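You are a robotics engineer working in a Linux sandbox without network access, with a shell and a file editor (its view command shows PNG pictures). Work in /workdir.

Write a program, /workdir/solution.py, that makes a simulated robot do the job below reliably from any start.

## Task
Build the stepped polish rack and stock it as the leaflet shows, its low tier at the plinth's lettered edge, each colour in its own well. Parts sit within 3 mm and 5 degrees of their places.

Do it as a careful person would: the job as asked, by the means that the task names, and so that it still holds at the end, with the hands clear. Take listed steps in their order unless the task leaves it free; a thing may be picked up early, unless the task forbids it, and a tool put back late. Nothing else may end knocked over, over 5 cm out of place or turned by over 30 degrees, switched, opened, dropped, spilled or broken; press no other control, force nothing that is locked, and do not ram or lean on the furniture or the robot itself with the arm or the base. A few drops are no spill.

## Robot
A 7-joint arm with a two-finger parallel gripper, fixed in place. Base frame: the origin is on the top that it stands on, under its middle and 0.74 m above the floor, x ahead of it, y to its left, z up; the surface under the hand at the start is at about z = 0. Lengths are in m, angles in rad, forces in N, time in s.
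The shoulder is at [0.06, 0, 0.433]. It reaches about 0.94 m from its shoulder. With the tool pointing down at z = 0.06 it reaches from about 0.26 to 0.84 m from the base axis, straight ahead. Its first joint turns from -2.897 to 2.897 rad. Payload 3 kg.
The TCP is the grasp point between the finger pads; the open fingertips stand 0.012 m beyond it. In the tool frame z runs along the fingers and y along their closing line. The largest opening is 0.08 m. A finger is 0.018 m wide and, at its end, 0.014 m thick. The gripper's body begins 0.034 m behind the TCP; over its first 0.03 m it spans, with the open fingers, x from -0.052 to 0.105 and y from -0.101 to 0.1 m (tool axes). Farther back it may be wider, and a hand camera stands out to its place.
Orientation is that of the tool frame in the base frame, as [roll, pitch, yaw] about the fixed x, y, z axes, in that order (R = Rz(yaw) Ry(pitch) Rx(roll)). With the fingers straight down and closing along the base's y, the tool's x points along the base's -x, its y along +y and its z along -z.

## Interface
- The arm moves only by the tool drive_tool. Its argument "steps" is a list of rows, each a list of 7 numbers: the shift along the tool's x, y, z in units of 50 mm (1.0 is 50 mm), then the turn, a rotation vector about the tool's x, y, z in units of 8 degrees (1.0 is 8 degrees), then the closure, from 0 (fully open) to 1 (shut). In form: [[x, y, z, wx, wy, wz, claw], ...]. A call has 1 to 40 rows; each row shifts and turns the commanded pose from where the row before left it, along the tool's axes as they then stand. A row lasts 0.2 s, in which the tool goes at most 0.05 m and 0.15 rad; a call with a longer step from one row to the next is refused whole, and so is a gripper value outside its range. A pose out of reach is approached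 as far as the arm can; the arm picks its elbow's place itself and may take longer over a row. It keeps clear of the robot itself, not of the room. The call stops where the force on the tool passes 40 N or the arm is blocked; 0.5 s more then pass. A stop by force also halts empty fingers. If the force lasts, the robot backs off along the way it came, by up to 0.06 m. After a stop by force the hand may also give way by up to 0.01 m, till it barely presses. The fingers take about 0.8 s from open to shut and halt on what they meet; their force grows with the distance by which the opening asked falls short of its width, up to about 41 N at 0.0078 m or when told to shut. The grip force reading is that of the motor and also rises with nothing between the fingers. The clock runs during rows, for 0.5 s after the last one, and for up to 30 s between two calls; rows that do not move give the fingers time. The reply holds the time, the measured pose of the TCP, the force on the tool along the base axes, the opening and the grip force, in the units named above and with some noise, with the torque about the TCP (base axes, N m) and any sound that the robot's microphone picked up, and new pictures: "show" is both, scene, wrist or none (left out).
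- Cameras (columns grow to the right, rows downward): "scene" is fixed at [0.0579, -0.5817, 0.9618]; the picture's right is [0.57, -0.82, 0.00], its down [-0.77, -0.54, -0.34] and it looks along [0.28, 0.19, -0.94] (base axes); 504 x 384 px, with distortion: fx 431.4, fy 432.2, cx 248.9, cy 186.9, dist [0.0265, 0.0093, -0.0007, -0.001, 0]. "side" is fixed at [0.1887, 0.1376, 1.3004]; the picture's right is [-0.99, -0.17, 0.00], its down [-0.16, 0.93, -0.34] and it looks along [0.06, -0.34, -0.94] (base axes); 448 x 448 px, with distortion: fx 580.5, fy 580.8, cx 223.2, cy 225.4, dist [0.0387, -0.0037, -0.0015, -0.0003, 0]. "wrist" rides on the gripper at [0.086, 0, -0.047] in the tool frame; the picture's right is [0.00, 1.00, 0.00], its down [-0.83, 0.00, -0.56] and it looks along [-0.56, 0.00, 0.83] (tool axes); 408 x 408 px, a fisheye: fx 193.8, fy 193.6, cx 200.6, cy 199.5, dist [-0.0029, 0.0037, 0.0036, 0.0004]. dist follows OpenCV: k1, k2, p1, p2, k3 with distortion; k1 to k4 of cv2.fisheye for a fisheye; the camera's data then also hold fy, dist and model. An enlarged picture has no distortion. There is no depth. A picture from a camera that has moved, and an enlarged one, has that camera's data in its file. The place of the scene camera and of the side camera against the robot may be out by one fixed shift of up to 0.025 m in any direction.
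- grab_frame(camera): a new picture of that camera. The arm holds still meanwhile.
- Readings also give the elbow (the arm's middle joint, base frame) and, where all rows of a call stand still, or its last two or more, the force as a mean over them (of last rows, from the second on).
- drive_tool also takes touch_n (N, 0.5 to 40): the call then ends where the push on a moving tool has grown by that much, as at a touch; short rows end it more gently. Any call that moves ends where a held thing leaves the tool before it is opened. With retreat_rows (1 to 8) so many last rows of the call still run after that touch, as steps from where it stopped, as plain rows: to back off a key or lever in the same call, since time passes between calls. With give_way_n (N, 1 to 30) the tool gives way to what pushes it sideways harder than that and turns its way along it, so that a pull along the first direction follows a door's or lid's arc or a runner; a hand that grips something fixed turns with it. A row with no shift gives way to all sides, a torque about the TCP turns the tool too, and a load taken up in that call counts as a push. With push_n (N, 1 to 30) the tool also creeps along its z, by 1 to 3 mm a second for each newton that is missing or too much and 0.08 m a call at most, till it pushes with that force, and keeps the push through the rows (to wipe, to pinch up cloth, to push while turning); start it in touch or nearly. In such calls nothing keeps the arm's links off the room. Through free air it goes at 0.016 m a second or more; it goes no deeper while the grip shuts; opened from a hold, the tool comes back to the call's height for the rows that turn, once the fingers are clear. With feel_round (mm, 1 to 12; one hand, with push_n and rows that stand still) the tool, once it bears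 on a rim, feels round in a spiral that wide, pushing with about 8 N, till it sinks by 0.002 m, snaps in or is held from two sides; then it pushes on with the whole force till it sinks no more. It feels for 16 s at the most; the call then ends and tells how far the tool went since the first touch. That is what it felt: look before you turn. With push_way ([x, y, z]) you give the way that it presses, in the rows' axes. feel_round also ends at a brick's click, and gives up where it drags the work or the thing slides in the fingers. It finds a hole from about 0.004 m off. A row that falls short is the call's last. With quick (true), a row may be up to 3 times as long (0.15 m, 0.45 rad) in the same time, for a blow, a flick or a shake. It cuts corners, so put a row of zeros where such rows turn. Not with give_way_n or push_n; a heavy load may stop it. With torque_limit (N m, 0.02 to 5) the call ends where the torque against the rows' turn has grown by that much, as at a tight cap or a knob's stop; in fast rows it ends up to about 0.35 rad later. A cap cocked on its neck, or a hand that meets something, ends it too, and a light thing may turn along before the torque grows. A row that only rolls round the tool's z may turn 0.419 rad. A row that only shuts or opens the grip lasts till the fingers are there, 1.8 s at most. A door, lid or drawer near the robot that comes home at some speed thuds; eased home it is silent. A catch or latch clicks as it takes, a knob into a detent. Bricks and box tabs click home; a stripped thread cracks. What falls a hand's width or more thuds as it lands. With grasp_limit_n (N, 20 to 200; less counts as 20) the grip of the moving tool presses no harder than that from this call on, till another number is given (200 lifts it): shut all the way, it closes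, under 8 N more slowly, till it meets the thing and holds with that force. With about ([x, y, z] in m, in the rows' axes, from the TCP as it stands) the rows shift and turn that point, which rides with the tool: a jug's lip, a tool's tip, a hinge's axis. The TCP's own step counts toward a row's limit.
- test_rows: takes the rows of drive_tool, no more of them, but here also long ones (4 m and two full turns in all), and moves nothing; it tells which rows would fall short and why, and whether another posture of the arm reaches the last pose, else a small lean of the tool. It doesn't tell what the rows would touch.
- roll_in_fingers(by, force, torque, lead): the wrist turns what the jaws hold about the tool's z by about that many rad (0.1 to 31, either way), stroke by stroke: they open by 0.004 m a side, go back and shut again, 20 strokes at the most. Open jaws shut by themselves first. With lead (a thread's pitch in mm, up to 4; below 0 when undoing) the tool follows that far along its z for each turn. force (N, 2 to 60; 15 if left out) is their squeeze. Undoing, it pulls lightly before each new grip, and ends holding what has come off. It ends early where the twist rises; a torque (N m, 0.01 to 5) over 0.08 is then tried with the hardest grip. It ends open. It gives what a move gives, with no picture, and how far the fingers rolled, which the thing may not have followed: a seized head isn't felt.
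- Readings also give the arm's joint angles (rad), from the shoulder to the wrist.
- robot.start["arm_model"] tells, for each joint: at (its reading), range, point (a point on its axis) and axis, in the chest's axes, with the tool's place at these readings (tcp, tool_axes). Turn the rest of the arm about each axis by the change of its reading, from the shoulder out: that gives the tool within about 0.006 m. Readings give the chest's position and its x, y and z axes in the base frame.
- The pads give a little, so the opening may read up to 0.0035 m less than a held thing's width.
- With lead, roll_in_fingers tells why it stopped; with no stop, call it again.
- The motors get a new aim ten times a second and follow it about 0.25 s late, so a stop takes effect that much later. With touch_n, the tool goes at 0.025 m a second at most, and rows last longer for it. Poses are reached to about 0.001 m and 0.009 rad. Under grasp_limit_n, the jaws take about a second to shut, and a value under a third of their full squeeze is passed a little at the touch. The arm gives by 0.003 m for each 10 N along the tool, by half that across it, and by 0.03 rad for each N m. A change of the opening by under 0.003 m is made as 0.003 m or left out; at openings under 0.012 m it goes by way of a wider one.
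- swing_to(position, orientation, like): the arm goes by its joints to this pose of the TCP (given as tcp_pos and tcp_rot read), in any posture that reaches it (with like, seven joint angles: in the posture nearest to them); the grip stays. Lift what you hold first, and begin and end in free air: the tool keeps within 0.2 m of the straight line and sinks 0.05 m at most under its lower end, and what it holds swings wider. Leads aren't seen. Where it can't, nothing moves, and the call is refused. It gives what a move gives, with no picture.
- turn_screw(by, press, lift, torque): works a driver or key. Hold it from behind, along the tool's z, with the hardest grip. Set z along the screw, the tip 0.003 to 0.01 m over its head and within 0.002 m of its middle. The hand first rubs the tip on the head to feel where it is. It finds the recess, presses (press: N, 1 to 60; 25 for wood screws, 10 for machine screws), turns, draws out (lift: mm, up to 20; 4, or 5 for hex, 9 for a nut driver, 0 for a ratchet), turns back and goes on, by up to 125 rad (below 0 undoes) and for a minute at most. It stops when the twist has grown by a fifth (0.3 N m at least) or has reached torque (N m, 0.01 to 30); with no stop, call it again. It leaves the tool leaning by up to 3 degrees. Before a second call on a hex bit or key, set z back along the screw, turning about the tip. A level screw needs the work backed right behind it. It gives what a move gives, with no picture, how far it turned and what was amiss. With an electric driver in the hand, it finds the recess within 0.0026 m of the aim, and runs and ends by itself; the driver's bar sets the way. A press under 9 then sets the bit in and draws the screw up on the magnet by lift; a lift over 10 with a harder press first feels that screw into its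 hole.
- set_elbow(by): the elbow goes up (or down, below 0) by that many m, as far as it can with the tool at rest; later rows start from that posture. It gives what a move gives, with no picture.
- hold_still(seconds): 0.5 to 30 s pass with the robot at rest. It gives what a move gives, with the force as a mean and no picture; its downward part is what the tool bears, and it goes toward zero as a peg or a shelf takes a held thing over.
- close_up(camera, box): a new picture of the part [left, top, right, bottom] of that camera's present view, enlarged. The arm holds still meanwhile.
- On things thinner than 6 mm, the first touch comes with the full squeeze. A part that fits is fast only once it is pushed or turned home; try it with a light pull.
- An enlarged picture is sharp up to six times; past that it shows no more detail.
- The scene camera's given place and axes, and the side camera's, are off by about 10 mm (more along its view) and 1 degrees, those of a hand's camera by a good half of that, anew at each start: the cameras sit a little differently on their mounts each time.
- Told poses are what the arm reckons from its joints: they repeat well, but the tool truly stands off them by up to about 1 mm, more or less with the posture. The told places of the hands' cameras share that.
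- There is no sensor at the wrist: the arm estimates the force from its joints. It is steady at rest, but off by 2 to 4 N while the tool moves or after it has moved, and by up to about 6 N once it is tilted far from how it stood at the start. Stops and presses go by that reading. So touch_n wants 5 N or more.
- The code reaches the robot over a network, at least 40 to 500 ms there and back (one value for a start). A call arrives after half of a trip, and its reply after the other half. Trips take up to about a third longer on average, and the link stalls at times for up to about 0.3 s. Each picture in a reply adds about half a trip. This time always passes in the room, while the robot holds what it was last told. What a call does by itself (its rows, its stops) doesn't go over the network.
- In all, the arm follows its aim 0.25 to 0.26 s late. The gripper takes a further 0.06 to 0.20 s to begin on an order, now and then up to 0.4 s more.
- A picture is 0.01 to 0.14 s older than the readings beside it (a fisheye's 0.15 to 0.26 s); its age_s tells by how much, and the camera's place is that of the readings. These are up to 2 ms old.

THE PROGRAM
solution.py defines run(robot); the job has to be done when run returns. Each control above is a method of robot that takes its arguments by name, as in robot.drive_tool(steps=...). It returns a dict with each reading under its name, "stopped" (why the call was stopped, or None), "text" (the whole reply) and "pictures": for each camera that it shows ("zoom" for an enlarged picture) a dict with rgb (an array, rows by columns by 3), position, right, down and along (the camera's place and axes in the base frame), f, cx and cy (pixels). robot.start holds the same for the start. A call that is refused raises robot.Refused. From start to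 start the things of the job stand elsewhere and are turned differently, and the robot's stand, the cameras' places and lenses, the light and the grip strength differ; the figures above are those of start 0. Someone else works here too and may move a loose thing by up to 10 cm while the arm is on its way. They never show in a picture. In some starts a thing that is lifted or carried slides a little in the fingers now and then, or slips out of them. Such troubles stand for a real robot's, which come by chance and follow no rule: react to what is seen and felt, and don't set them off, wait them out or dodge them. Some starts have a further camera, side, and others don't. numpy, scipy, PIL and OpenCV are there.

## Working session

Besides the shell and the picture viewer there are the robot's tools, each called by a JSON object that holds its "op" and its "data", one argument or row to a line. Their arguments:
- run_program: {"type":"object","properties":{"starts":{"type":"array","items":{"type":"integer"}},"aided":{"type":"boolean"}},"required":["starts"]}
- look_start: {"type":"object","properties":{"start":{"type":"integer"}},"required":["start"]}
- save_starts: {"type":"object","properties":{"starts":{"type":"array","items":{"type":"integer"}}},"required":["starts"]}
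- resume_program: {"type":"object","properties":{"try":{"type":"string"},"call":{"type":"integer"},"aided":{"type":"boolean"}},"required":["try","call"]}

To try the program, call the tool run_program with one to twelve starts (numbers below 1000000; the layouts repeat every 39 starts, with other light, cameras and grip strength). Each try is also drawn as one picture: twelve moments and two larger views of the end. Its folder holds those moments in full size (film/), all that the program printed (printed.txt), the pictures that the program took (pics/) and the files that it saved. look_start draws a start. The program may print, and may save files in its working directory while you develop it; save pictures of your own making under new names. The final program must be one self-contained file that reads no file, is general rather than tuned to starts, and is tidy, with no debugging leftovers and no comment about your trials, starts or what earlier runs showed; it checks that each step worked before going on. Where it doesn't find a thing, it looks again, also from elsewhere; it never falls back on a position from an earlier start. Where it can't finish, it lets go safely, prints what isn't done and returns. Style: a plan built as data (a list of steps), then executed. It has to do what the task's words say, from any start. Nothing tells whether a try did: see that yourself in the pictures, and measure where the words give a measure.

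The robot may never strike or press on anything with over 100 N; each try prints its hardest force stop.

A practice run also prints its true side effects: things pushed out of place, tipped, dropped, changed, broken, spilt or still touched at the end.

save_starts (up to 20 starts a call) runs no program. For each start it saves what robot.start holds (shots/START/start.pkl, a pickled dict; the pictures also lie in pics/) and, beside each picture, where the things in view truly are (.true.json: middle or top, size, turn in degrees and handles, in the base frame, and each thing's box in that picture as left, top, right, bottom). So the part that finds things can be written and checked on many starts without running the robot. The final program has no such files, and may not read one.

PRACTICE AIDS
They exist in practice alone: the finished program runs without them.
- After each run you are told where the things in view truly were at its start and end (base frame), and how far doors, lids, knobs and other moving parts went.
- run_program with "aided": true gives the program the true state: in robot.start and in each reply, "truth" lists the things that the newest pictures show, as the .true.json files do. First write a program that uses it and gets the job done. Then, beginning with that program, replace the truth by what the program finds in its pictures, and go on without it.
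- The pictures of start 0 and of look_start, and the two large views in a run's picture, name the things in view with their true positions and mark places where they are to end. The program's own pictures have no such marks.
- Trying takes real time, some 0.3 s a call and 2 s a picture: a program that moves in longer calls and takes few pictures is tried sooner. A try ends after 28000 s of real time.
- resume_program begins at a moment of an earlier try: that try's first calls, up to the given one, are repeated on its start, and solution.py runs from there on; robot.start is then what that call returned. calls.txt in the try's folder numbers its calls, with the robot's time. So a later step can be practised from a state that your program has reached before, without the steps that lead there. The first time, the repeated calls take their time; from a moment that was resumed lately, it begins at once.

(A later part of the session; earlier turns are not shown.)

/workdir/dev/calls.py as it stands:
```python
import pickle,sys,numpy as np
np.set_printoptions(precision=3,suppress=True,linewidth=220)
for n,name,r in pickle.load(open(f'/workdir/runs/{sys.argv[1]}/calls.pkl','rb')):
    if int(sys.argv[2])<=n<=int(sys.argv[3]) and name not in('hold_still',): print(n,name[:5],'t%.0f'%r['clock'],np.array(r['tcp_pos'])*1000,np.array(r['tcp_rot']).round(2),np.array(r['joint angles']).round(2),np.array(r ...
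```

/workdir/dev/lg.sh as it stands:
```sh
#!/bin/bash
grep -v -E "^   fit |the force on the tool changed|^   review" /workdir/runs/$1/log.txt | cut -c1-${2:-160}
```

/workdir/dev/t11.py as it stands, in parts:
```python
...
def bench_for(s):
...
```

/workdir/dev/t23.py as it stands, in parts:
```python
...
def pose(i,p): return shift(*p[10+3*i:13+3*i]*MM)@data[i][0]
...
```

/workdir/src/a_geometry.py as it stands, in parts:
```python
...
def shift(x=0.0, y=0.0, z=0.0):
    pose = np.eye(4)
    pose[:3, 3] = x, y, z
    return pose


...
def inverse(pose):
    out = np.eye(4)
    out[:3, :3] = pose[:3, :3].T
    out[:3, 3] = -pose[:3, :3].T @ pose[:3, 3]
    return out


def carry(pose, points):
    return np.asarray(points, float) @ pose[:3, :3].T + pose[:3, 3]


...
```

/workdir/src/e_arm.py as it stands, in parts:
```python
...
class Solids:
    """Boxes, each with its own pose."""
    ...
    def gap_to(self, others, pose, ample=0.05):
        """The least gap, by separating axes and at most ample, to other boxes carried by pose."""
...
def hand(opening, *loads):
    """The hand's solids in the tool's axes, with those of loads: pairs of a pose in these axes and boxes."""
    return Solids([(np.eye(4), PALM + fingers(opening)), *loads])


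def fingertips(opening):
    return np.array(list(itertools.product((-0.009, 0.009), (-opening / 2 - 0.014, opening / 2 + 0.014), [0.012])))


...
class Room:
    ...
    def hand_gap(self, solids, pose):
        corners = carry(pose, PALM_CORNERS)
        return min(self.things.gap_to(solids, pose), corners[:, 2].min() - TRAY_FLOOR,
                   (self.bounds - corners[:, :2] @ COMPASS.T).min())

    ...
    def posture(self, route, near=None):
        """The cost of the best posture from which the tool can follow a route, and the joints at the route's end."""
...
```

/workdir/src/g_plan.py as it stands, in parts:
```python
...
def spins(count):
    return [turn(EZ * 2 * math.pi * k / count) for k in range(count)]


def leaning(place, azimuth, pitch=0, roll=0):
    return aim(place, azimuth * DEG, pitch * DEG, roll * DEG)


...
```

```bash
cd /workdir; python3 -c "
import cv2,numpy as np
a=[cv2.resize(cv2.imread(f'shots/{s}/pics/000_scene.png'),None,fx=1.6,fy=1.6,interpolation=cv2.INTER_CUBIC) for s in (24,6)]
cv2.imwrite('view/a.png',np.hstack(a))"; dev/lg.sh 020_start24 | head -120
```

```text
STEP left side #0 t=0
   #10 swing ended off by [-0.04  0.    0.   -0.   -0.16  0.    0.12]
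   #14 swing_to REFUSED it found no way there; nothing moved from [-0.147, 0.075, 0.089, 2.882, -0.044, 0.187, -3.156] to [0.213, 0.264, -0.141, 2.928, 2.487, 0
   #15 swing_to REFUSED it found no way there; nothing moved from [0.003, 0.169, 0.002, 2.906, 1.215, 0.117, -2.951] to [0.213, 0.264, -0.141, 2.928, 2.487, 0.0
   #16 swing_to REFUSED it found no way there; nothing moved from [0.082, 0.216, -0.045, 2.916, 1.854, 0.086, -2.861] to [0.213, 0.264, -0.141, 2.928, 2.487, 0.
lettering {-1: 1.0988853333922148, 1: 14.104952739107668} 0.9927914491672881 missing []
  take #20 t=80 side  [443.7  238.29  66.04] w 10 tool z [-0.   -0.17 -0.98] at [ 0. 34. 88.] cost 2.4 0.3 [ 0.69  0.29 -0.1   2.6   0.87  0.21  1.46]
   confirm [0.47 0.42 0.61] 0.92 
   took w 9.7 F 43.9
   grip slid [ 1.15 -0.   -1.41 -0.04 -7.59 -0.53] w 9.7 sup 0.80
   rack share 0.99
   lowered: short -0.6 [0.2, -0.9, 1.7]
   rack share 0.91
   seated? left side [-0.01 -0.03 -0.1  -2.76 -4.08 -0.14] 0.85 169
STEP right side #47 t=142
  take #47 t=142 side  [394.39 245.65  66.07] w 10 tool z [-0.   -0.17 -0.98] at [ 0. 34. 88.] cost 0.6 0.3 [0.13 0.25 0.47 2.77 0.48 0.04 1.82]
   confirm [-0.6   0.63  0.45] 0.86 
   took w 9.7 F 44.7
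   grip slid [  1.8   -0.    -2.03  -0.06 -15.18  -0.3 ] w 9.7 sup 0.85
   rack share 0.94
   lowered: short -1.5 [-1.1, -0.3, -1.7]
   rack share 0.76
   seated? right side [ 0.34  0.48  0.44  4.61 -6.33 -4.48] 0.90 169
STEP low tier #74 t=174
  take #74 t=174 tier  [267.86 264.01  15.83] w 47 tool z [ 0. -0. -1.] at [ 0.  0. 13.] cost 1.4 1.5 [ 0.91  0.46 -0.03  2.81 -0.09 -0.13 -0.45]
   confirm [-0.7   0.68  0.24] 0.99 
   took w 46.4 F 44.1
   #90 swing_to REFUSED it found no way there; nothing moved from [0.054, -0.052, 0.164, 2.831, -2.248, 0.082, 0.204] to [-0.433, 0.233, -0.009, 2.907, -2.214, 
   #91 swing_to REFUSED it found no way there; nothing moved from [-0.105, 0.087, -0.003, 2.869, -2.22, 0.037, 0.197] to [-0.433, 0.233, -0.009, 2.907, -2.214, 
   #92 swing_to REFUSED it found no way there; nothing moved from [-0.255, 0.162, -0.023, 2.885, -2.224, 0.012, 0.204] to [-0.433, 0.233, -0.009, 2.907, -2.214,
   grip slid [ 0.36 -0.   -0.48 -1.46 -1.96 -0.08] w 46.4 sup 0.93
   rack share 0.79
   lowered: short 34.7 [-0.5, -1.3, 1.7]
   grip slid [ 0.34 -0.   -0.33 -5.58  3.87 -0.52] w 46.4 sup 0.87
   rack share 0.80
   lowered: short 0.3 [1.1, -1.0, 0.1]
   rack share 0.87
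   seated? low tier [ 0.06  0.29  0.44  1.18 -0.99  2.22] 0.99 358
STEP middle tier #114 t=219
  take #114 t=219 tier  [195.   274.85  15.86] w 47 tool z [ 0.  0. -1.] at [-0. -0. 13.] cost 1.1 2.2 [ 1.07  0.52 -0.22  2.61 -1.78 -0.11 -1.9 ]
   confirm [-1.62  0.48  0.44] 0.99 
   took w 46.4 F 44.0
   grip slid [ 0.4   0.   -1.82  1.22 -0.63 -3.65] w 46.4 sup 0.99
   rack share 0.76
   lowered: short 0.9 [-0.4, -0.6, 0.0]
   rack share 0.85
   seated? middle tier [-0.51  0.59  0.73 -1.1   2.42 -1.01] 0.96 358
STEP top tier #142 t=255
  take #142 t=255 tier  [340.88 253.22  15.9 ] w 47 tool z [ 0.21 -0.   -0.98] at [ 4.55  0.   14.61] cost 2.5 1.4 [ 0.79  0.46 -0.08  2.6  -0.4   0.26 -0.31]
   confirm [-0.47  0.87  0.16] 0.99 
   took w 46.4 F 44.0
   grip slid [ 0.38 -0.    0.13 -3.13 -0.49 -2.59] w 46.4 sup 0.92
   rack share 0.92
   lowered: short 1.0 [-0.1, -1.2, 1.3]
   rack share 0.95
   seated? top tier [-0.26  0.29  0.53  5.45  0.75 -0.81] 0.87 358
STEP rail of the low tier #169 t=287
  take #169 t=287 rail  [ 380.36 -280.67   26.71] w 5 tool z [ 0. -0. -1.] at [ 0.  0. 42.] cost 0.5 4.9 [-0.92  0.43  0.13  2.57 -0.37  0.15 -2.02]
   confirm [ 0.38 -0.49 -0.16] 0.67 
   took w 3.9 F 44.1
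   #183 swing_to REFUSED it found no way there; nothing moved from [-1.08, 0.276, 0.298, 2.616, -0.311, 0.274, -2.058] to [-1.106, -0.253, 0.29, 2.987, -2.343, 
   #184 swing_to REFUSED it found no way there; nothing moved from [-0.997, 0.012, 0.197, 2.801, -1.332, 0.106, -2.33] to [-1.106, -0.253, 0.29, 2.987, -2.343, 
   #186 swing_to REFUSED it found no way there; nothing moved from [-1.108, -0.257, 0.291, 2.99, -2.337, -0.056, -2.621] to [-0.592, 0.285, 0.145, 2.895, -2.292
   #187 swing_to REFUSED it found no way there; nothing moved from [-0.997, 0.014, 0.365, 2.941, -2.321, -0.002, -2.738] to [-0.592, 0.285, 0.145, 2.895, -2.292
   #188 swing_to REFUSED it found no way there; nothing moved from [-0.764, 0.155, 0.23, 2.908, -2.34, 0.019, -2.759] to [-0.592, 0.285, 0.145, 2.895, -2.292, 0
   grip slid [ 0.93  0.   -4.27  0.64  1.2  -2.5 ] w 3.5 sup 0.91
   rack share 0.87
   lowered: short 14.0 [0.5, -1.2, 0.2]
   grip slid [ 1.09 -0.01 -4.6  -1.53  0.6  -2.79] w 3.5 sup 0.91
   rack share 0.88
   lowered: short 13.2 [0.1, -0.5, 0.9]
   grip slid [ 1.08 -0.01 -5.09 -1.46  0.08 -2.02] w 3.5 sup 0.91
   rack share 0.87
   lowered: short 12.7 [-0.1, -1.4, -0.1]
   grip slid [ 1.17  0.   -5.28  0.49 -0.88 -2.13] w 3.5 sup 0.91
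   rack share 0.88
   lowered: short 13.0 [0.1, -0.3, 0.4]
   grip slid [ 1.17 -0.02 -5.19 -2.62 -1.63 -2.07] w 3.5 sup 0.91
   rack share 0.86
   lowered: short 12.6 [0.3, -0.9, -0.5]
   grip slid [ 1.21 -0.01 -5.31 -0.68 -2.41 -2.11] w 3.5 sup 0.91
   rack share 0.88
   lowered: short 9.6 [0.4, -1.2, 0.5]
PRINT rail of the low tier: the part does not go in
STEP rail of the low tier #238 t=365
   #240 swing_to REFUSED it found no way there; nothing moved from [0.513, 0.012, -0.991, 2.777, -2.154, -0.297, -2.276] to [-0.456, 0.232, -0.043, 2.628, -0.48
   grip slid [ 1.77 -0.03 -6.04 -4.04 -1.91 -1.36] w 3.5 sup 0.90
   lowered: short -0.8 [1.9, 1.8, 1.9]
STEP rail of the low tier #252 t=383
  take #252 t=383 rail  [ 415.37 -280.89   26.75] w 5 tool z [ 0. -0. -1.] at [ 0.  0. 42.] cost 0.2 5.1 [-0.7   0.46  0.02  2.5  -0.04  0.18 -2.21]
   confirm [ 0.64 -0.3  -0.03] 0.71 
   took w 3.9 F 43.5
   #266 swing_to REFUSED it found no way there; nothing moved from [-0.803, -0.265, 0.204, 2.96, -2.307, 0.122, -2.604] to [-0.591, 0.281, 0.141, 2.898, -2.294,
   #267 swing_to REFUSED it found no way there; nothing moved from [-0.771, 0.007, 0.248, 2.929, -2.306, 0.087, -2.731] to [-0.591, 0.281, 0.141, 2.898, -2.294,
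   #268 swing_to REFUSED it found no way there; nothing moved from [-0.635, 0.145, 0.157, 2.909, -2.316, 0.068, -2.775] to [-0.591, 0.281, 0.141, 2.898, -2.294,
   grip slid [ 1.67  0.01 -0.68 34.02 -5.06 -5.16] w 3.9 sup 0.94
   rack share 0.89
   lowered: short 16.7 [-0.1, -0.3, -0.4]
   grip slid [ 1.74  0.   -0.42 33.77 -8.62 -5.92] w 3.9 sup 0.87
   rack share 0.85
   lowered: short 17.2 [-0.7, -0.3, 0.1]
   grip slid [  1.79   0.    -0.33  33.12 -10.28  -5.23] w 3.9 sup 0.91
   rack share 0.84
   lowered: short 17.4 [0.7, -1.4, -0.3]
   grip slid [  1.79   0.    -0.31  32.66 -10.9   -5.67] w 3.9 sup 0.91
   rack share 0.85
   lowered: short 17.1 [-0.7, -0.9, 0.4]
   grip slid [  1.79  -0.    -0.29  33.23 -11.27  -5.65] w 3.9 sup 0.87
   rack share 0.86
   lowered: short 17.3 [-0.4, -0.7, 0.9]
   grip slid [  1.81  -0.    -0.27  31.99 -12.    -5.65] w 3.9 sup 0.91
   rack share 0.85
   lowered: short 16.8 [-0.2, -2.0, 1.0]
PRINT rail of the low tier: the part does not go in
STEP rail of the low tier #318 t=453
   #319 swing_to REFUSED it found no way there; nothing moved from [-0.585, -0.126, 0.038, 2.71, -1.934, -0.098, -2.763] to [-0.707, 0.35, 0.036, 2.535, 0.072, 
   #319 swing_to REFUSED it found no way there; nothing moved from [-0.585, -0.126, 0.038, 2.71, -1.934, -0.098, -2.763] to [-0.646, 0.112, 0.037, 2.622, -0.931
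   grip slid [  3.09  -0.    -4.3    0.91 -10.26  -2.1 ] w 3.5 sup 0.90
   lowered: short -0.1 [-0.5, 0.5, 0.1]
STEP rail of the low tier #331 t=470
```

View /workdir/view/a.png

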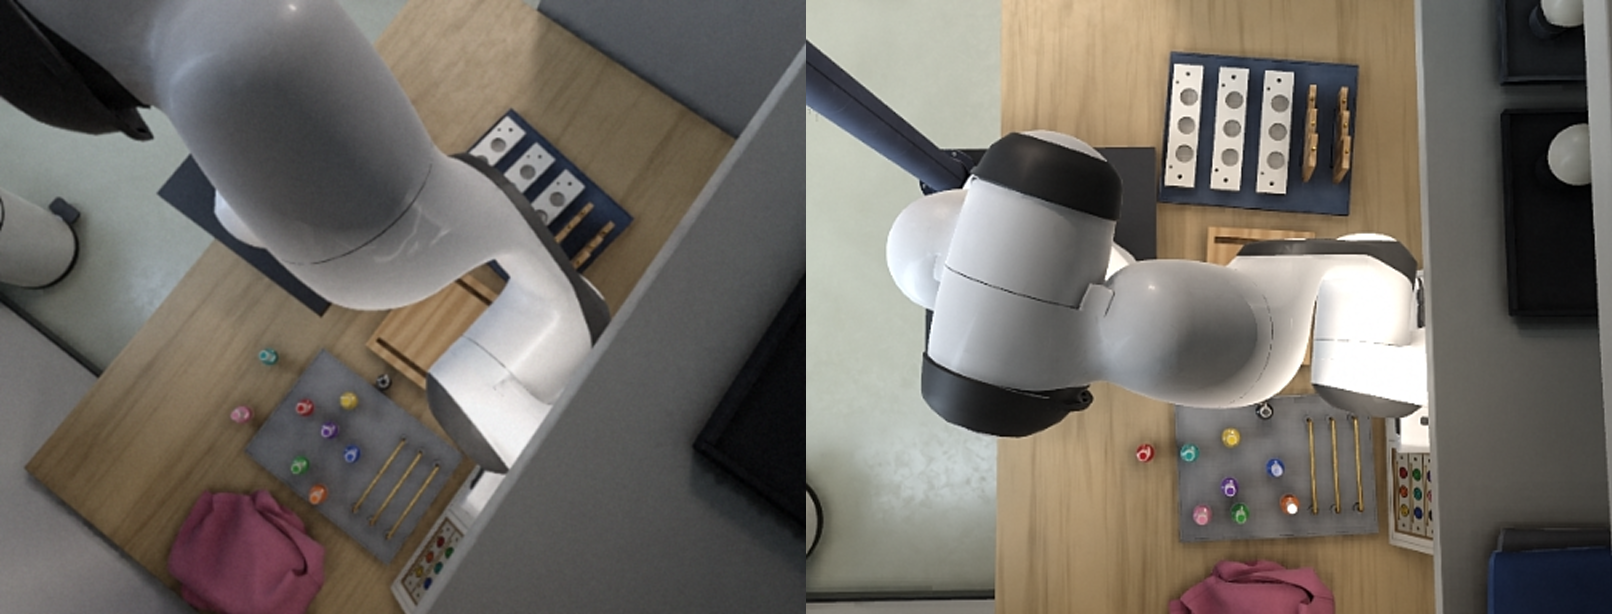

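```bash
cd /workdir; for r in runs/*/; do if [ -f $r/log.txt ]; then n=$(grep -c "  take #" $r/log.txt); echo "== $r takes $n"; grep -B4 -i "slipped" $r/log.txt | grep -v "^   fit" | cut -c1-220; fi; done; grep -h "grip slid" runs/020*/log.txt | awk '{gsub(/[\[\]]/," "); if ($3^2+$5^2>16) print}' | wc -l
```

```text
== runs/009_start0/ takes 3
== runs/010_start0/ takes 0
== runs/011_start0/ takes 10
  take #17 t=71 side  [392.47 -45.3   66.19] w 10 tool z [-0. -0. -1.] at [ 0. 34. 88.] cost 1.1 0.8 [-0.25  0.14  0.01  2.89 -0.02  0.12  1.39]
   took w 9.7 F 41.8
   #30 drive_tool t=116 F=[0.5, -0.6, -1.2] w=0.0 stopped in row 5: the held thing left the tool; the commanded pose is now the measured one []
PRINT left side: the part slipped out of the fingers
== runs/012_start0/ takes 0
== runs/013_start0/ takes 0
== runs/014_start0/ takes 2
  take #28 t=405 rail  [ 416.75 -581.66   26.53] w 5 tool z [ 0. -0. -1.] at [ 0.  0. 42.] cost 0.3 0.2 [-1.01  0.88 -0.01  1.61  0.02  0.65 -2.62]
   took w 4.0 F 40.5
   #41 drive_tool t=422 F=[-0.6, -0.7, 0.3] w=0.0 stopped in row 1: the held thing left the tool; the commanded pose is now the measured one []
PRINT rail of the middle tier: the part slipped out of the fingers
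== runs/015_start0/ takes 11
== runs/016_start10/ takes 17
== runs/016_start29/ takes 19
== runs/016_start6/ takes 0
== runs/019_start6/ takes 0
== runs/020_start1/ takes 8
== runs/020_start21/ takes 17
== runs/020_start24/ takes 13
   took w 3.5 F 43.9
   #513 swing_to REFUSED it found no way there; nothing moved from [-0.798, 0.262, 0.063, 2.623, -0.065, 0.258, -2.244] to [-1.467, 0.017, 0.375, 2.779, -2.175, -0.328, -2.737]
   #514 swing ended off by [ 0.26  0.1  -0.11 -0.08  0.81  0.29  0.23]
   #514 swing_to t=688 F=[0.6, -1.1, -0.1] w=0.0 the held thing left the tool; the commanded pose is now the measured one at [0.3843, -0.2908, 0.1723] ['heard: thud']
PRINT rail of the low tier: the part slipped out of the fingers
== runs/020_start3/ takes 18
== runs/020_start45/ takes 2
   review tier  [-0.05  1.43  0.19] 0.97 373
   took w 9.8 F 35.9
   #58 swing_to t=155 F=[1.3, 0.3, 0.4] w=0.0 the held thing left the tool; the commanded pose is now the measured one at [0.3359, -0.0613, 0.3014] ['heard: thud']
PRINT right side: the part slipped out of the fingers
== runs/020_start9/ takes 21
   review bottle black [-0.27  0.47  0.08] 0.65 136
   #214 drive_tool t=339 F=[-0.7, 0.1, 0.5] w=0.0 stopped in row 4: the held thing left the tool; the commanded pose is now the me at [0.4164, -0.4661, 0.07] []
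PRINT rail of the middle tier: the part slipped out of the fingers
== runs/021_start24/ takes 0
== runs/021_start63/ takes 0
12
```

```bash
cd /workdir; python3 dev/calls.py 020_start45 40 75; dev/lg.sh 020_start45 200 | sed -n 10,60p
```

```text
40 drive t134 [342.1  79.6 106.8] [ 3.14 -0.16  3.07] [ 0.34  0.3   0.02  2.87  0.48  0.13 -0.05] [0.3 0.9 0.7] w23.5 
41 drive t136 [341.6  79.2 138.7] [ 3.14 -0.16  3.07] [ 0.44  0.15 -0.11  2.92  0.34  0.23  0.06] [0.7 1.5 1. ] w23.5 
42 drive t136 [341.4  79.1 159. ] [ 3.14 -0.16  3.07] [ 0.47  0.05 -0.17  2.94  0.22  0.3   0.15] [ 0.6  1.2 -0.3] w23.5 
45 drive t139 [341.3  78.4 183.3] [ 3.14 -0.16  3.07] [ 0.46 -0.06 -0.19  2.96  0.1   0.4   0.23] [ 0.5  0.9 -0.5] w23.5 
46 swing t142 [386.9 221.4 181.2] [-3.14 -0.18  1.48] [0.16 0.15 0.46 2.77 0.5  0.14 1.79] [0.2 0.4 0.9] w23.5 
47 drive t143 [387.4 220.8 155.9] [-3.14 -0.18  1.48] [0.17 0.25 0.45 2.75 0.49 0.05 1.78] [0.9 1.6 1.5] w23.5 
52 drive t145 [386.9 221.9 128.5] [-3.14 -0.18  1.48] [ 0.21  0.36  0.43  2.72  0.56 -0.03  1.7 ] [-0.1  1.3  1.1] w23.5 
53 drive t147 [387.1 221.6 103.9] [ 3.14 -0.18  1.48] [ 0.19  0.47  0.43  2.69  0.56 -0.1   1.67] [0.9 0.9 1.2] w23.5 
54 drive t148 [387.5 221.9  97.2] [-3.14 -0.18  1.48] [ 0.19  0.5   0.43  2.68  0.56 -0.12  1.67] [1.1 0.6 0.2] w23.5 
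55 drive t149 [387.5 221.9  97.2] [ 3.14 -0.18  1.48] [ 0.19  0.5   0.43  2.68  0.56 -0.12  1.67] [1.3 0.4 0.4] w9.8 
56 drive t151 [386.9 221.4 116.5] [ 3.14 -0.18  1.48] [ 0.2   0.42  0.43  2.7   0.57 -0.06  1.68] [ 0.4  0.2 -1.1] w9.8 
57 drive t152 [386.7 221.1 156.9] [-3.14 -0.18  1.48] [0.24 0.24 0.41 2.75 0.57 0.07 1.71] [-0.2  0.5 -1. ] w9.8 
58 swing t155 [335.9 -61.3 301.4] [ 3.14 -0.18  3.07] [-0.05 -0.54 -0.18  2.93 -0.14  0.92 -0.04] [1.3 0.3 0.4] w0.0 the held thing left the tool; the commanded pose is now the 
59 drive t157 [335.7 -61.  331.2] [ 3.14 -0.17  3.07] [-0.06 -0.62 -0.17  2.89 -0.13  1.03 -0.04] [ 3.1  0.7 -0.2] w0.0 
60 swing t159 [370.1 -22.2 188.8] [-3.14 -0.35  2.44] [-0.13  0.01  0.    2.8   0.31  0.65  0.3 ] [-0.1  1.4  0.3] w0.0 
63 swing t163 [327.4 -69.6 188.6] [ 3.14 -0.35  3.14] [-0.18 -0.05 -0.05  2.88 -0.13  0.66 -0.11] [1.8 0.2 0.3] w0.0 
66 swing t166 [371.1 -50.5 188.6] [-3.14 -0.35 -1.74] [-0.14 -0.04  0.01  2.89 -0.9   0.45 -0.69] [1.1 0.8 0.4] w0.0 
69 swing t191 [ 411.3 -103.   157.7] [3.14 0.   1.39] [-0.21  0.17 -0.06  2.81  0.04  0.16  1.44] [1.9 1.8 1.2] w0.0 
73 swing t197 [426.1 -98.5 157.1] [-3.14  0.   -2.09] [-0.27  0.19  0.01  2.77 -0.    0.18 -1.31] [ 0.6  0.4 -0.8] w0.0 
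   seated? left side [ 0.27 -0.02 -0.11  2.29 -9.5  -3.54] 0.69 148
STEP right side #44 t=138
  take #44 t=138 side  [390.41 254.75  66.21] w 10 tool z [-0.   -0.17 -0.98] at [ 0. 34. 88.] cost 0.6 0.4 [0.14 0.25 0.47 2.76 0.44 0.05 1.81]
   confirm [-0.19  0.72  0.26] 0.84 
   took w 9.8 F 35.9
   #58 swing_to t=155 F=[1.3, 0.3, 0.4] w=0.0 the held thing left the tool; the commanded pose is now the measured one at [0.3359, -0.0613, 0.3014] ['heard: thud']
PRINT right side: the part slipped out of the fingers
STEP right side #59 t=157
   rack share 0.75
   seated? right side [  1.71   1.62  -0.14  28.94 -18.91   8.6 ] 0.22 445
   guesses [(array([405., -96.,  45.]), np.float64(0.4), 429), (array([206.,  69.,  35.]), np.float64(0.32), 524), (array([392., -97.,  52.]), np.float64(0.32), 455), (array([ 427., -103.,    7.]), np
   examined [404.33 -95.93  47.73] [-0.83 -0.56  0.  ] 0.29 758
   guesses [(array([206.,  69.,  35.]), np.float64(0.32), 524), (array([ 427., -103.,    7.]), np.float64(0.31), 402), (array([ 432., -115.,  115.]), np.float64(0.31), 285), (array([309.,  54.,  73.])
   guesses [(array([ 59., 224., 109.]), np.float64(0.46), 263), (array([ 468., -255.,   64.]), np.float64(0.39), 765), (array([ 29., 222.,  82.]), np.float64(0.42), 283), (array([ 464., -263.,   68.])
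   examined [ 60.13 223.24 103.7 ] [ 0.05 -0.5   0.86] 0.34 752
   guesses [(array([ 468., -255.,   64.]), np.float64(0.39), 765), (array([ 29., 222.,  82.]), np.float64(0.42), 283), (array([ 464., -263.,   68.]), np.float64(0.38), 698), (array([ 474., -277.,   55
   examined [ 472.43 -275.75   59.17] [0.33 0.01 0.94] 0.36 758
PRINT right side: the part is not to be seen
STEP right side #104 t=266
   rack share 0.76
   seated? right side [-0.86  1.71 -0.27 20.08  5.51 12.41] 0.24 434
   guesses [(array([405., -97.,  47.]), np.float64(0.37), 413), (array([308.,  57.,  66.]), np.float64(0.35), 469), (array([ 428., -103.,    6.]), np.float64(0.3), 396), (array([226.,  55.,  59.]), np
   examined [404.95 -96.27  47.75] [-0.83 -0.56  0.  ] 0.28 763
   guesses [(array([308.,  57.,  66.]), np.float64(0.35), 469), (array([ 428., -103.,    6.]), np.float64(0.3), 396), (array([226.,  55.,  59.]), np.float64(0.28), 553), (array([237.,  20.,  59.]), np
   examined [327.28  69.33  36.15] [-0.91 -0.07  0.4 ] 0.24 546
   guesses [(array([ 15., 221.,  70.]), np.float64(0.42), 286), (array([ 43., 222.,  81.]), np.float64(0.41), 310), (array([ 69., 224., 106.]), np.float64(0.4), 352), (array([ 38., 223.,  99.]), np.fl
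   examined [ 15.41 220.9   63.95] [ 0.11 -0.22  0.97] 0.35 729
   guesses [(array([ 69., 224., 106.]), np.float64(0.4), 352), (array([ 62., 224., 110.]), np.float64(0.39), 297), (array([ 465., -270.,   68.]), np.float64(0.36), 682), (array([ 465., -278.,   67.]),
   examined [ 67.92 224.42 107.65] [ 0.07 -0.59  0.8 ] 0.29 707
PRINT right side: the part is not to be seen
STEP right side #156 t=380
   rack share 0.76
   seated? right side [  1.64   1.73  -0.17  18.37 -19.71  12.74] 0.21 434
   guesses [(array([405., -96.,  48.]), np.float64(0.38), 411), (array([307.,  26.,  37.]), np.float64(0.31), 552), (array([ 428., -103.,    7.]), np.float64(0.3), 398), (array([ 430., -114.,  119.]),
   examined [404.73 -96.26  47.75] [-0.83 -0.56  0.  ] 0.29 761
   guesses [(array([307.,  26.,  37.]), np.float64(0.31), 552), (array([ 428., -103.,    7.]), np.float64(0.3), 398), (array([ 430., -114.,  119.]), np.float64(0.31), 284), (array([188.,  71.,  34.]),
   guesses [(array([ 62., 222.,  91.]), np.float64(0.45), 415), (array([ 38., 223.,  99.]), np.float64(0.46), 251), (array([ 472., -277.,   58.]), np.float64(0.41), 744), (array([ 468., -277.,   65.])
   examined [ 35.95 223.05  98.69] [ 0.05 -0.12  0.99] 0.34 680
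   guesses [(array([ 472., -277.,   58.]), np.float64(0.41), 744), (array([ 468., -277.,   65.]), np.float64(0.39), 729), (array([ 22., 222.,  86.]), np.float64(0.42), 261), (array([ 469., -273.,   65
   examined [ 471.08 -293.17   61.84] [-0.26 -0.03  0.97] 0.35 639
PRINT right side: the part is not to be seen
STEP right side #200 t=491
   rack share 0.76
   seated? right side [-0.22  1.87 -0.2  17.81 -5.62  1.66] 0.22 433
   guesses [(array([405., -96.,  46.]), np.float64(0.38), 425), (array([309.,  61.,  65.]), np.float64(0.31), 466), (array([ 431., -114.,  118.]), np.float64(0.33), 285), (array([436., -80., 103.]), n
   examined [405.77 -96.01  47.77] [-0.83 -0.56  0.  ] 0.29 760
   guesses [(array([309.,  61.,  65.]), np.float64(0.31), 466), (array([ 431., -114.,  118.]), np.float64(0.33), 285), (array([436., -80., 103.]), np.float64(0.31), 324), (array([ 426., -103.,    7.])
   guesses [(array([ 60., 222.,  89.]), np.float64(0.44), 428), (array([ 465., -260.,   67.]), np.float64(0.39), 696), (array([ 467., -249.,   65.]), np.float64(0.38), 756), (array([ 25., 222.,  87.])
   examined [ 34.66 221.93  83.29] [ 0.04 -0.4   0.92] 0.43 763
   guesses [(array([ 465., -260.,   67.]), np.float64(0.39), 696), (array([ 467., -249.,   65.]), np.float64(0.38), 756), (array([ 472., -278.,   57.]), np.float64(0.37), 742), (array([ 469., -271.,  
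   examined [ 470.1  -269.77   65.21] [-0.28 -0.09  0.96] 0.36 712
```

```bash
cd /workdir/dev; cat > t38.py <<'EOF'
from t11 import *
for s in map(int,sys.argv[1:]):
    B=bench_for(s); pl=B.built['plinth']; out=(pl.place-SHOULDER)*(1,1,0)
    face=max((pl.pose@sp for sp in spins(4)),key=lambda p:p[:3,1]@out)
    half=np.abs(carry(inverse(face)@pl.pose,PLINTH.corners))[:,1].max()
    room=B.room(); bare=B.room(pl); res=[]
    for az,pitch,roll in itertools.product((0,90,180,270),(0,10,-10,20,-20,30),(0,15,-15,30,-30)):
        t=leaning((0,0,0),az,pitch,roll); t[2,3]=0.004-carry(t,fingertips(0))[:,2].min()
        ys=np.arange(0,-.06,-.001)
        y=next((y for y in ys if Solids([(pl.pose,PLINTH.solids)]).gap_to(hand(0),face@shift(y=y-half)@t)>.004),None)
        if y is None: continue
        p=face@shift(y=y-half)@t
        route=[shift(z=.04)@p,p,shift(*face[:3,1]*.044)@p]
        g=min(bare.hand_gap(hand(0),r) for r in route)
        if g<.003: continue
        c,j=room.posture(route,None)
        if c<99: res.append((round(c,1),az,pitch,roll,round(y*1000),round(g*1000),np.round(j,2)))
    print(s,round(np.linalg.norm(out)*1000),half)
    for r in sorted(res,key=lambda r:r[0])[:6]: print('   ',*r)
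EOF
OMP_NUM_THREADS=1 python3 t38.py 6 24 35 1 10 30
```

```text
6 245 0.086
    0.9 90 -10 -15 -14 13 [ 0.77  0.82 -0.14  2.64  2.02  0.03  1.82]
    2.6 90 -10 0 -15 10 [ 0.54  0.74 -0.15  2.67  2.12  0.22  1.49]
24 255 0.08600000000000001
    1.3 90 -10 -15 -14 19 [-0.02  0.68 -0.12  2.68 -1.92  0.22 -1.35]
    2.5 90 -10 0 -15 21 [-0.59  0.74  0.14  2.66 -2.06  0.2  -1.54]
    3.1 90 -10 15 -14 19 [ 0.06  0.67 -0.    2.7   1.81  0.28  1.38]
    3.3 90 -20 0 -16 15 [-0.42  0.92  0.51  2.52  1.9  -0.43  1.27]
35 274 0.08600000000000001
    0.1 270 30 0 -17 18 [-0.15  0.65  0.02  2.74 -0.21  0.28  0.12]
    0.6 90 -10 15 -14 19 [0.02 0.66 0.01 2.68 1.72 0.27 1.48]
    0.8 90 -10 0 -15 32 [-0.55  0.73  0.11  2.63 -1.96  0.15 -1.6 ]
    0.9 90 -10 -15 -14 19 [-0.12  0.66 -0.06  2.67 -1.79  0.25 -1.48]
    1.1 90 0 -15 -15 21 [-0.25  0.66  0.07  2.68 -2.23  0.39 -1.04]
    2.9 90 -20 0 -16 15 [ 0.16  0.9  -0.36  2.36 -2.38 -0.37 -0.86]
1 281 0.086
    0.4 90 -10 15 -14 19 [-0.94  0.68  0.05  2.76 -0.83  0.03 -3.24]
    0.5 90 0 15 -15 10 [-0.57  0.68  0.12  2.63  1.77  0.15  0.81]
    0.7 90 -10 0 -15 17 [-0.98  0.7   0.13  2.63 -1.92  0.24 -2.15]
    1.5 90 -20 0 -16 15 [ 0.1   0.75 -0.2   2.71  1.13  0.1   1.86]
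    2.4 90 0 0 -15 9 [-1.25  0.76  0.29  2.61 -2.37  0.29 -1.85]
    2.6 90 -10 -15 -14 16 [-0.64  0.65  0.02  2.66 -2.12  0.38 -1.71]
10 291 0.08600000000000001
30 303 0.08600000000000002
```

```bash
cd /workdir; dev/lg.sh 020_start1 170 | sed -n 1,75p; python3 dev/calls.py 020_start24 88 108; sed -n 90,100p runs/020_start24/calls.txt | cut -c1-250; ls runs/020_start24
```

```text
STEP left side #0 t=0
lettering {-1: 16.166928213828804, 1: 0.9964861526981827} 0.9966866846137917 missing []
  take #20 t=107 side  [442.52 143.56  65.99] w 10 tool z [-0. -0. -1.] at [ 0. 34. 88.] cost 1.4 1.2 [ 0.74  0.24 -0.36  2.72  0.4   0.21  1.82]
   confirm [0.33 0.57 0.17] 0.90 
   took w 9.9 F 31.9
   grip slid [-0.21  0.   -0.65  0.08 -0.56 -1.81] w 9.9 sup 0.82
   rack share 0.98
   lowered: short 72.6 [1.8, -1.4, 0.4]
   grip slid [ 0.05 -0.   -1.4   0.01 -6.09 -1.3 ] w 9.9 sup 0.77
   rack share 0.98
   lowered: short 72.1 [2.4, 0.9, 0.5]
   grip slid [ 0.13 -0.   -1.59  0.02 -7.35 -1.28] w 9.9 sup 0.77
   rack share 0.98
   lowered: short 72.6 [1.8, 0.4, 0.8]
   grip slid [ 0.08 -0.   -1.37  0.06 -6.01 -1.68] w 9.9 sup 0.80
   rack share 0.98
   lowered: short 72.3 [0.0, -0.7, 0.2]
   grip slid [ 0.15 -0.   -1.65  0.05 -7.35 -1.33] w 9.9 sup 0.77
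   rack share 0.99
   lowered: short 72.4 [1.2, 0.8, 0.4]
   grip slid [ 0.14 -0.   -1.61  0.03 -7.27 -1.3 ] w 9.9 sup 0.76
   rack share 0.99
   #78 drive_tool t=232 F=[2.0, 0.3, 0.1] w=0.0099 stopped in row 2: the arm was blocked (arm near the robot's body); the commanded at [0.3419, -0.0652, 0.1897] []
   lowered: short 93.3 [2.0, 0.3, 0.1]
PRINT left side: the part does not go in
STEP left side #80 t=235
   grip slid [  0.66  -0.    -1.89   0.07 -16.36  -3.49] w 9.9 sup 0.89
   lowered: short -0.8 [0.5, 0.2, -0.1]
STEP left side #93 t=261
  take #93 t=261 side  [442.85 144.14  66.16] w 10 tool z [-0. -0. -1.] at [ 0. 34. 88.] cost 0.7 1.1 [ 0.79  0.24 -0.4   2.72  0.44  0.22  1.79]
   confirm [-0.31 -0.05  0.14] 0.91 
   took w 9.9 F 32.4
   grip slid [ 0.02 -0.   -1.55  0.01 -3.79 -1.69] w 9.9 sup 0.78
   rack share 0.99
   lowered: short 71.4 [1.1, 0.8, -0.6]
   grip slid [ 0.06 -0.   -1.67  0.   -4.42 -1.46] w 9.9 sup 0.77
   rack share 0.99
   lowered: short 71.6 [0.1, -1.2, 0.8]
   grip slid [ 0.14 -0.   -1.79  0.06 -5.61 -1.67] w 9.9 sup 0.79
   rack share 0.98
   lowered: short 71.0 [1.0, -1.4, 0.6]
   grip slid [ 0.15 -0.   -1.93  0.05 -6.01 -1.51] w 9.9 sup 0.80
   rack share 0.98
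   lowered: short 71.5 [1.7, -0.6, 0.9]
   grip slid [ 0.22  0.   -2.06  0.1  -7.04 -0.88] w 9.9 sup 0.75
   rack share 0.99
   lowered: short 70.7 [1.2, -1.0, 1.3]
   grip slid [ 0.18 -0.   -1.98  0.05 -6.29 -1.41] w 9.9 sup 0.77
   rack share 0.98
   lowered: short 71.1 [0.5, 1.3, 1.7]
PRINT left side: the part does not go in
STEP left side #153 t=356
   #154 swing_to REFUSED it found no way there; nothing moved from [-2.539, 0.717, 2.051, 2.995, -0.96, 0.792, 0.353] to [-0.189, -0.141, -0.436, 2.539, -0.372, 0.354, 1.
   #154 swing_to REFUSED it found no way there; nothing moved from [-2.539, 0.717, 2.051, 2.995, -0.96, 0.792, 0.353] to [-1.364, 0.288, 0.807, 2.767, -0.666, 0.573, 0.95
   #154 swing_to REFUSED it found no way there; nothing moved from [-2.539, 0.717, 2.051, 2.995, -0.96, 0.792, 0.353] to [-1.952, 0.502, 1.429, 2.881, -0.813, 0.683, 0.65
   grip slid [  0.55  -0.    -1.92  -0.03 -12.14  -3.35] w 9.9 sup 0.92
   lowered: short -0.2 [1.0, -1.1, 0.4]
STEP left side #167 t=385
  take #167 t=385 side  [442.85 144.14  66.16] w 10 tool z [-0. -0. -1.] at [ 0. 34. 88.] cost 0.7 1.1 [ 0.75  0.24 -0.37  2.72  0.41  0.22  1.82]
   confirm [-0.42 -0.07 -0.01] 0.89 
   took w 9.9 F 31.7
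   grip slid [ 0.28 -0.   -0.88  0.01 -7.45 -1.75] w 9.9 sup 0.81
   rack share 0.98
   lowered: short 71.8 [0.2, -1.4, 0.1]
   grip slid [ 0.29 -0.   -1.    0.07 -8.03 -1.29] w 9.9 sup 0.77
   rack share 0.98
   #196 drive_tool t=430 F=[0.8, -1.4, 0.4] w=0.0099 stopped in row 2: the arm was blocked (arm near the robot's body); the commanded at [0.3432, -0.0613, 0.1738] []
PRINT left side: the hand was held up (stopped in row 2: the arm was blocked (arm near the robot's body); the commanded pose is now the measured one)
   #197 drive_tool t=432 F=[1.0, -1.4, 1.1] w=0.0099 stopped in row 2: the arm was blocked (arm near the robot's body); the commanded at [0.3424, -0.0597, 0.1779] []
STEP left side #197 t=432
   grip slid [ 0.4  -0.   -1.02  0.06 -9.28 -1.23] w 9.9 sup 0.77
   rack share 1.00
   lowered: short 72.8 [0.7, -1.1, 0.0]
   grip slid [ 0.38 -0.   -1.15  0.04 -9.3  -1.32] w 9.9 sup 0.77
   rack share 0.99
88 drive t192 [266.7 264.1  81.9] [-3.14  0.   -1.72] [ 0.92  0.46 -0.04  2.81 -0.12 -0.13 -0.42] [-0.5 -0.8 -1. ] w46.4 
89 drive t193 [267.2 264.6 131.4] [-3.14  0.   -1.72] [ 0.87  0.24  0.    2.88 -0.13  0.02 -0.42] [ 0.5 -1.3 -0.6] w46.4 
90 swing t197 [354.6 119.7 207.5] [-2.8  -0.25 -0.93] [ 0.05 -0.05  0.16  2.83 -2.25  0.08  0.2 ] [0.3 0.3 0. ] w46.4 
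91 swing t198 [317.5  36.4 162.7] [-2.97 -0.12 -1.24] [-0.1   0.09 -0.    2.87 -2.22  0.04  0.2 ] [ 0.  -0.8  0.1] w46.4 
92 swing t199 [288.4   4.3 144.8] [-3.06 -0.06 -1.4 ] [-0.26  0.16 -0.02  2.88 -2.22  0.01  0.2 ] [ 0.3 -1.5 -1. ] w46.4 
93 drive t202 [263.1 -12.1 133.6] [-3.12 -0.01 -1.54] [-0.35  0.22 -0.05  2.89 -2.25 -0.01  0.25] [-0.8 -0.1 -1.3] w46.4 
94 drive t202 [263.2 -12.1 128.2] [-3.12 -0.01 -1.54] [-0.4   0.25  0.01  2.88 -2.29  0.01  0.3 ] [-0.1 -0.6 -1. ] w46.4 
100 drive t206 [273.7 -11.9  94.6] [-3.12 -0.01 -1.54] [-0.52  0.41  0.16  2.79 -2.4   0.1   0.42] [ 0.1 -0.6 -1.1] w46.4 
101 drive t208 [274.6 -12.1  89.3] [-3.12 -0.01 -1.54] [-0.55  0.44  0.18  2.77 -2.41  0.11  0.43] [-0.5 -1.3  1.7] w46.4 stopped in row 4: the force on the tool changed by as much a
102 drive t209 [274.7 -12.1  96.2] [-3.12 -0.01 -1.54] [-0.53  0.41  0.16  2.79 -2.4   0.09  0.41] [ 0.1 -1.2 -0.9] w46.4 
108 drive t212 [265.6 -15.2  71.7] [ 3.13 -0.01 -1.57] [-0.58  0.52  0.18  2.75 -2.43  0.15  0.44] [-1.3 -1.5 -0.6] w46.4 
90 197.1 s swing_to
91 198.4 s swing_to
92 199.4 s swing_to
93 201.5 s drive_tool
94 202.3 s drive_tool
95 203.4 s hold_still
96 203.5 s grab_frame
97 203.7 s close_up
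98 203.8 s close_up
99 203.9 s close_up
100 206.3 s drive_tool
calls.pkl
calls.txt
film
film.png
fits.pkl
log.txt
pics
printed.txt
program.py
solution.py
state_0000.pkl
state_0047.pkl
state_0074.pkl
state_0114.pkl
state_0142.pkl
state_0169.pkl
state_0238.pkl
state_0252.pkl
state_0318.pkl
state_0331.pkl
state_0404.pkl
state_0417.pkl
state_0483.pkl
state_0501.pkl
state_0515.pkl
state_0524.pkl
state_0608.pkl
state_0619.pkl
state_0626.pkl
state_0643.pkl
state_0644.pkl
state_0645.pkl
state_0646.pkl
state_0647.pkl
state_0648.pkl
state_0649.pkl
state_0650.pkl
state_0651.pkl
state_0652.pkl
state_0653.pkl
state_0654.pkl
state_0655.pkl
state_0656.pkl
state_0657.pkl
state_0658.pkl
state_0659.pkl
state_0660.pkl
state_0661.pkl
state_0662.pkl
state_0663.pkl
state_0664.pkl
state_0665.pkl
state_0666.pkl
state_0667.pkl
state_0668.pkl
state_0669.pkl
state_0670.pkl
```

```bash
cd /workdir; python3 dev/calls.py 020_start1 26 48; cat runs/021_start24/printed.txt | head -30 | cut -c1-400
```

```text
28 drive t152 [434. 111. 128.] [-3.14  0.    1.32] [ 0.64  0.34 -0.23  2.68  0.54  0.15  1.7 ] [ 1.4 -0.6  1.4] w23.6 
29 drive t153 [434.1 111.1 103.3] [-3.14 -0.    1.32] [ 0.54  0.43 -0.12  2.65  0.62  0.09  1.64] [ 1.4 -1.2  1.5] w23.6 
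30 drive t155 [434.5 111.2  96.3] [-3.14 -0.    1.32] [ 0.52  0.45 -0.09  2.64  0.63  0.07  1.63] [ 1.8 -1.   1.3] w23.6 
31 drive t157 [434.3 111.3  96.3] [-3.14 -0.    1.32] [ 0.52  0.45 -0.09  2.64  0.63  0.07  1.63] [ 1.3 -0.8  1.4] w9.9 
32 drive t158 [434.2 111.3 116.2] [-3.14  0.    1.32] [ 0.6   0.38 -0.18  2.67  0.58  0.12  1.67] [ 1.  -0.3 -1.4] w9.9 
33 drive t160 [434.1 110.9 156.4] [-3.14  0.    1.32] [ 0.77  0.24 -0.38  2.72  0.42  0.22  1.8 ] [ 0.9  0.6 -0.7] w9.9 
34 drive t162 [434.2 110.5 206.2] [3.14 0.   1.32] [ 0.9   0.04 -0.6   2.76  0.06  0.35  2.06] [ 0.9  0.1 -0.1] w9.9 
35 swing t164 [ 539.9 -141.4  324. ] [ 2.7  -0.07  1.22] [ 0.41 -0.1  -0.72  2.66 -0.09  0.11  1.7 ] [ 0.8 -0.7  0.2] w9.9 
36 swing t171 [342.6 -66.7 182.1] [-3.14 -0.   -3.07] [-2.35  0.14  1.91  3.02 -0.68  0.22  0.16] [ 2.1 -1.3 -0.2] w9.9 
37 drive t173 [342.4 -66.8 167.9] [ 3.14 -0.   -3.07] [-1.74  0.04  1.4   3.03 -0.36  0.11 -0.06] [ 1.4 -1.   1. ] w9.9 
42 drive t178 [342.1 -64.2 167.8] [ 3.14 -0.   -3.07] [-1.76  0.04  1.42  3.03 -0.36  0.11 -0.04] [ 1.9 -1.4  0.2] w9.9 
43 drive t181 [342.2 -64.3 167.9] [ 3.14 -0.   -3.07] [-1.76  0.04  1.42  3.03 -0.36  0.11 -0.04] [ 1.8 -1.4  0.4] w9.9 
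44 drive t182 [342.1 -64.  173.3] [-3.14 -0.   -3.07] [-2.09  0.09  1.68  3.02 -0.6   0.16  0.12] [ 2.1 -0.5 -0.6] w9.9 
EXC     return self._answer()
           ~~~~~~~~~~~~^^
Refused: row 1 steps farther than a row can; nothing moved
```

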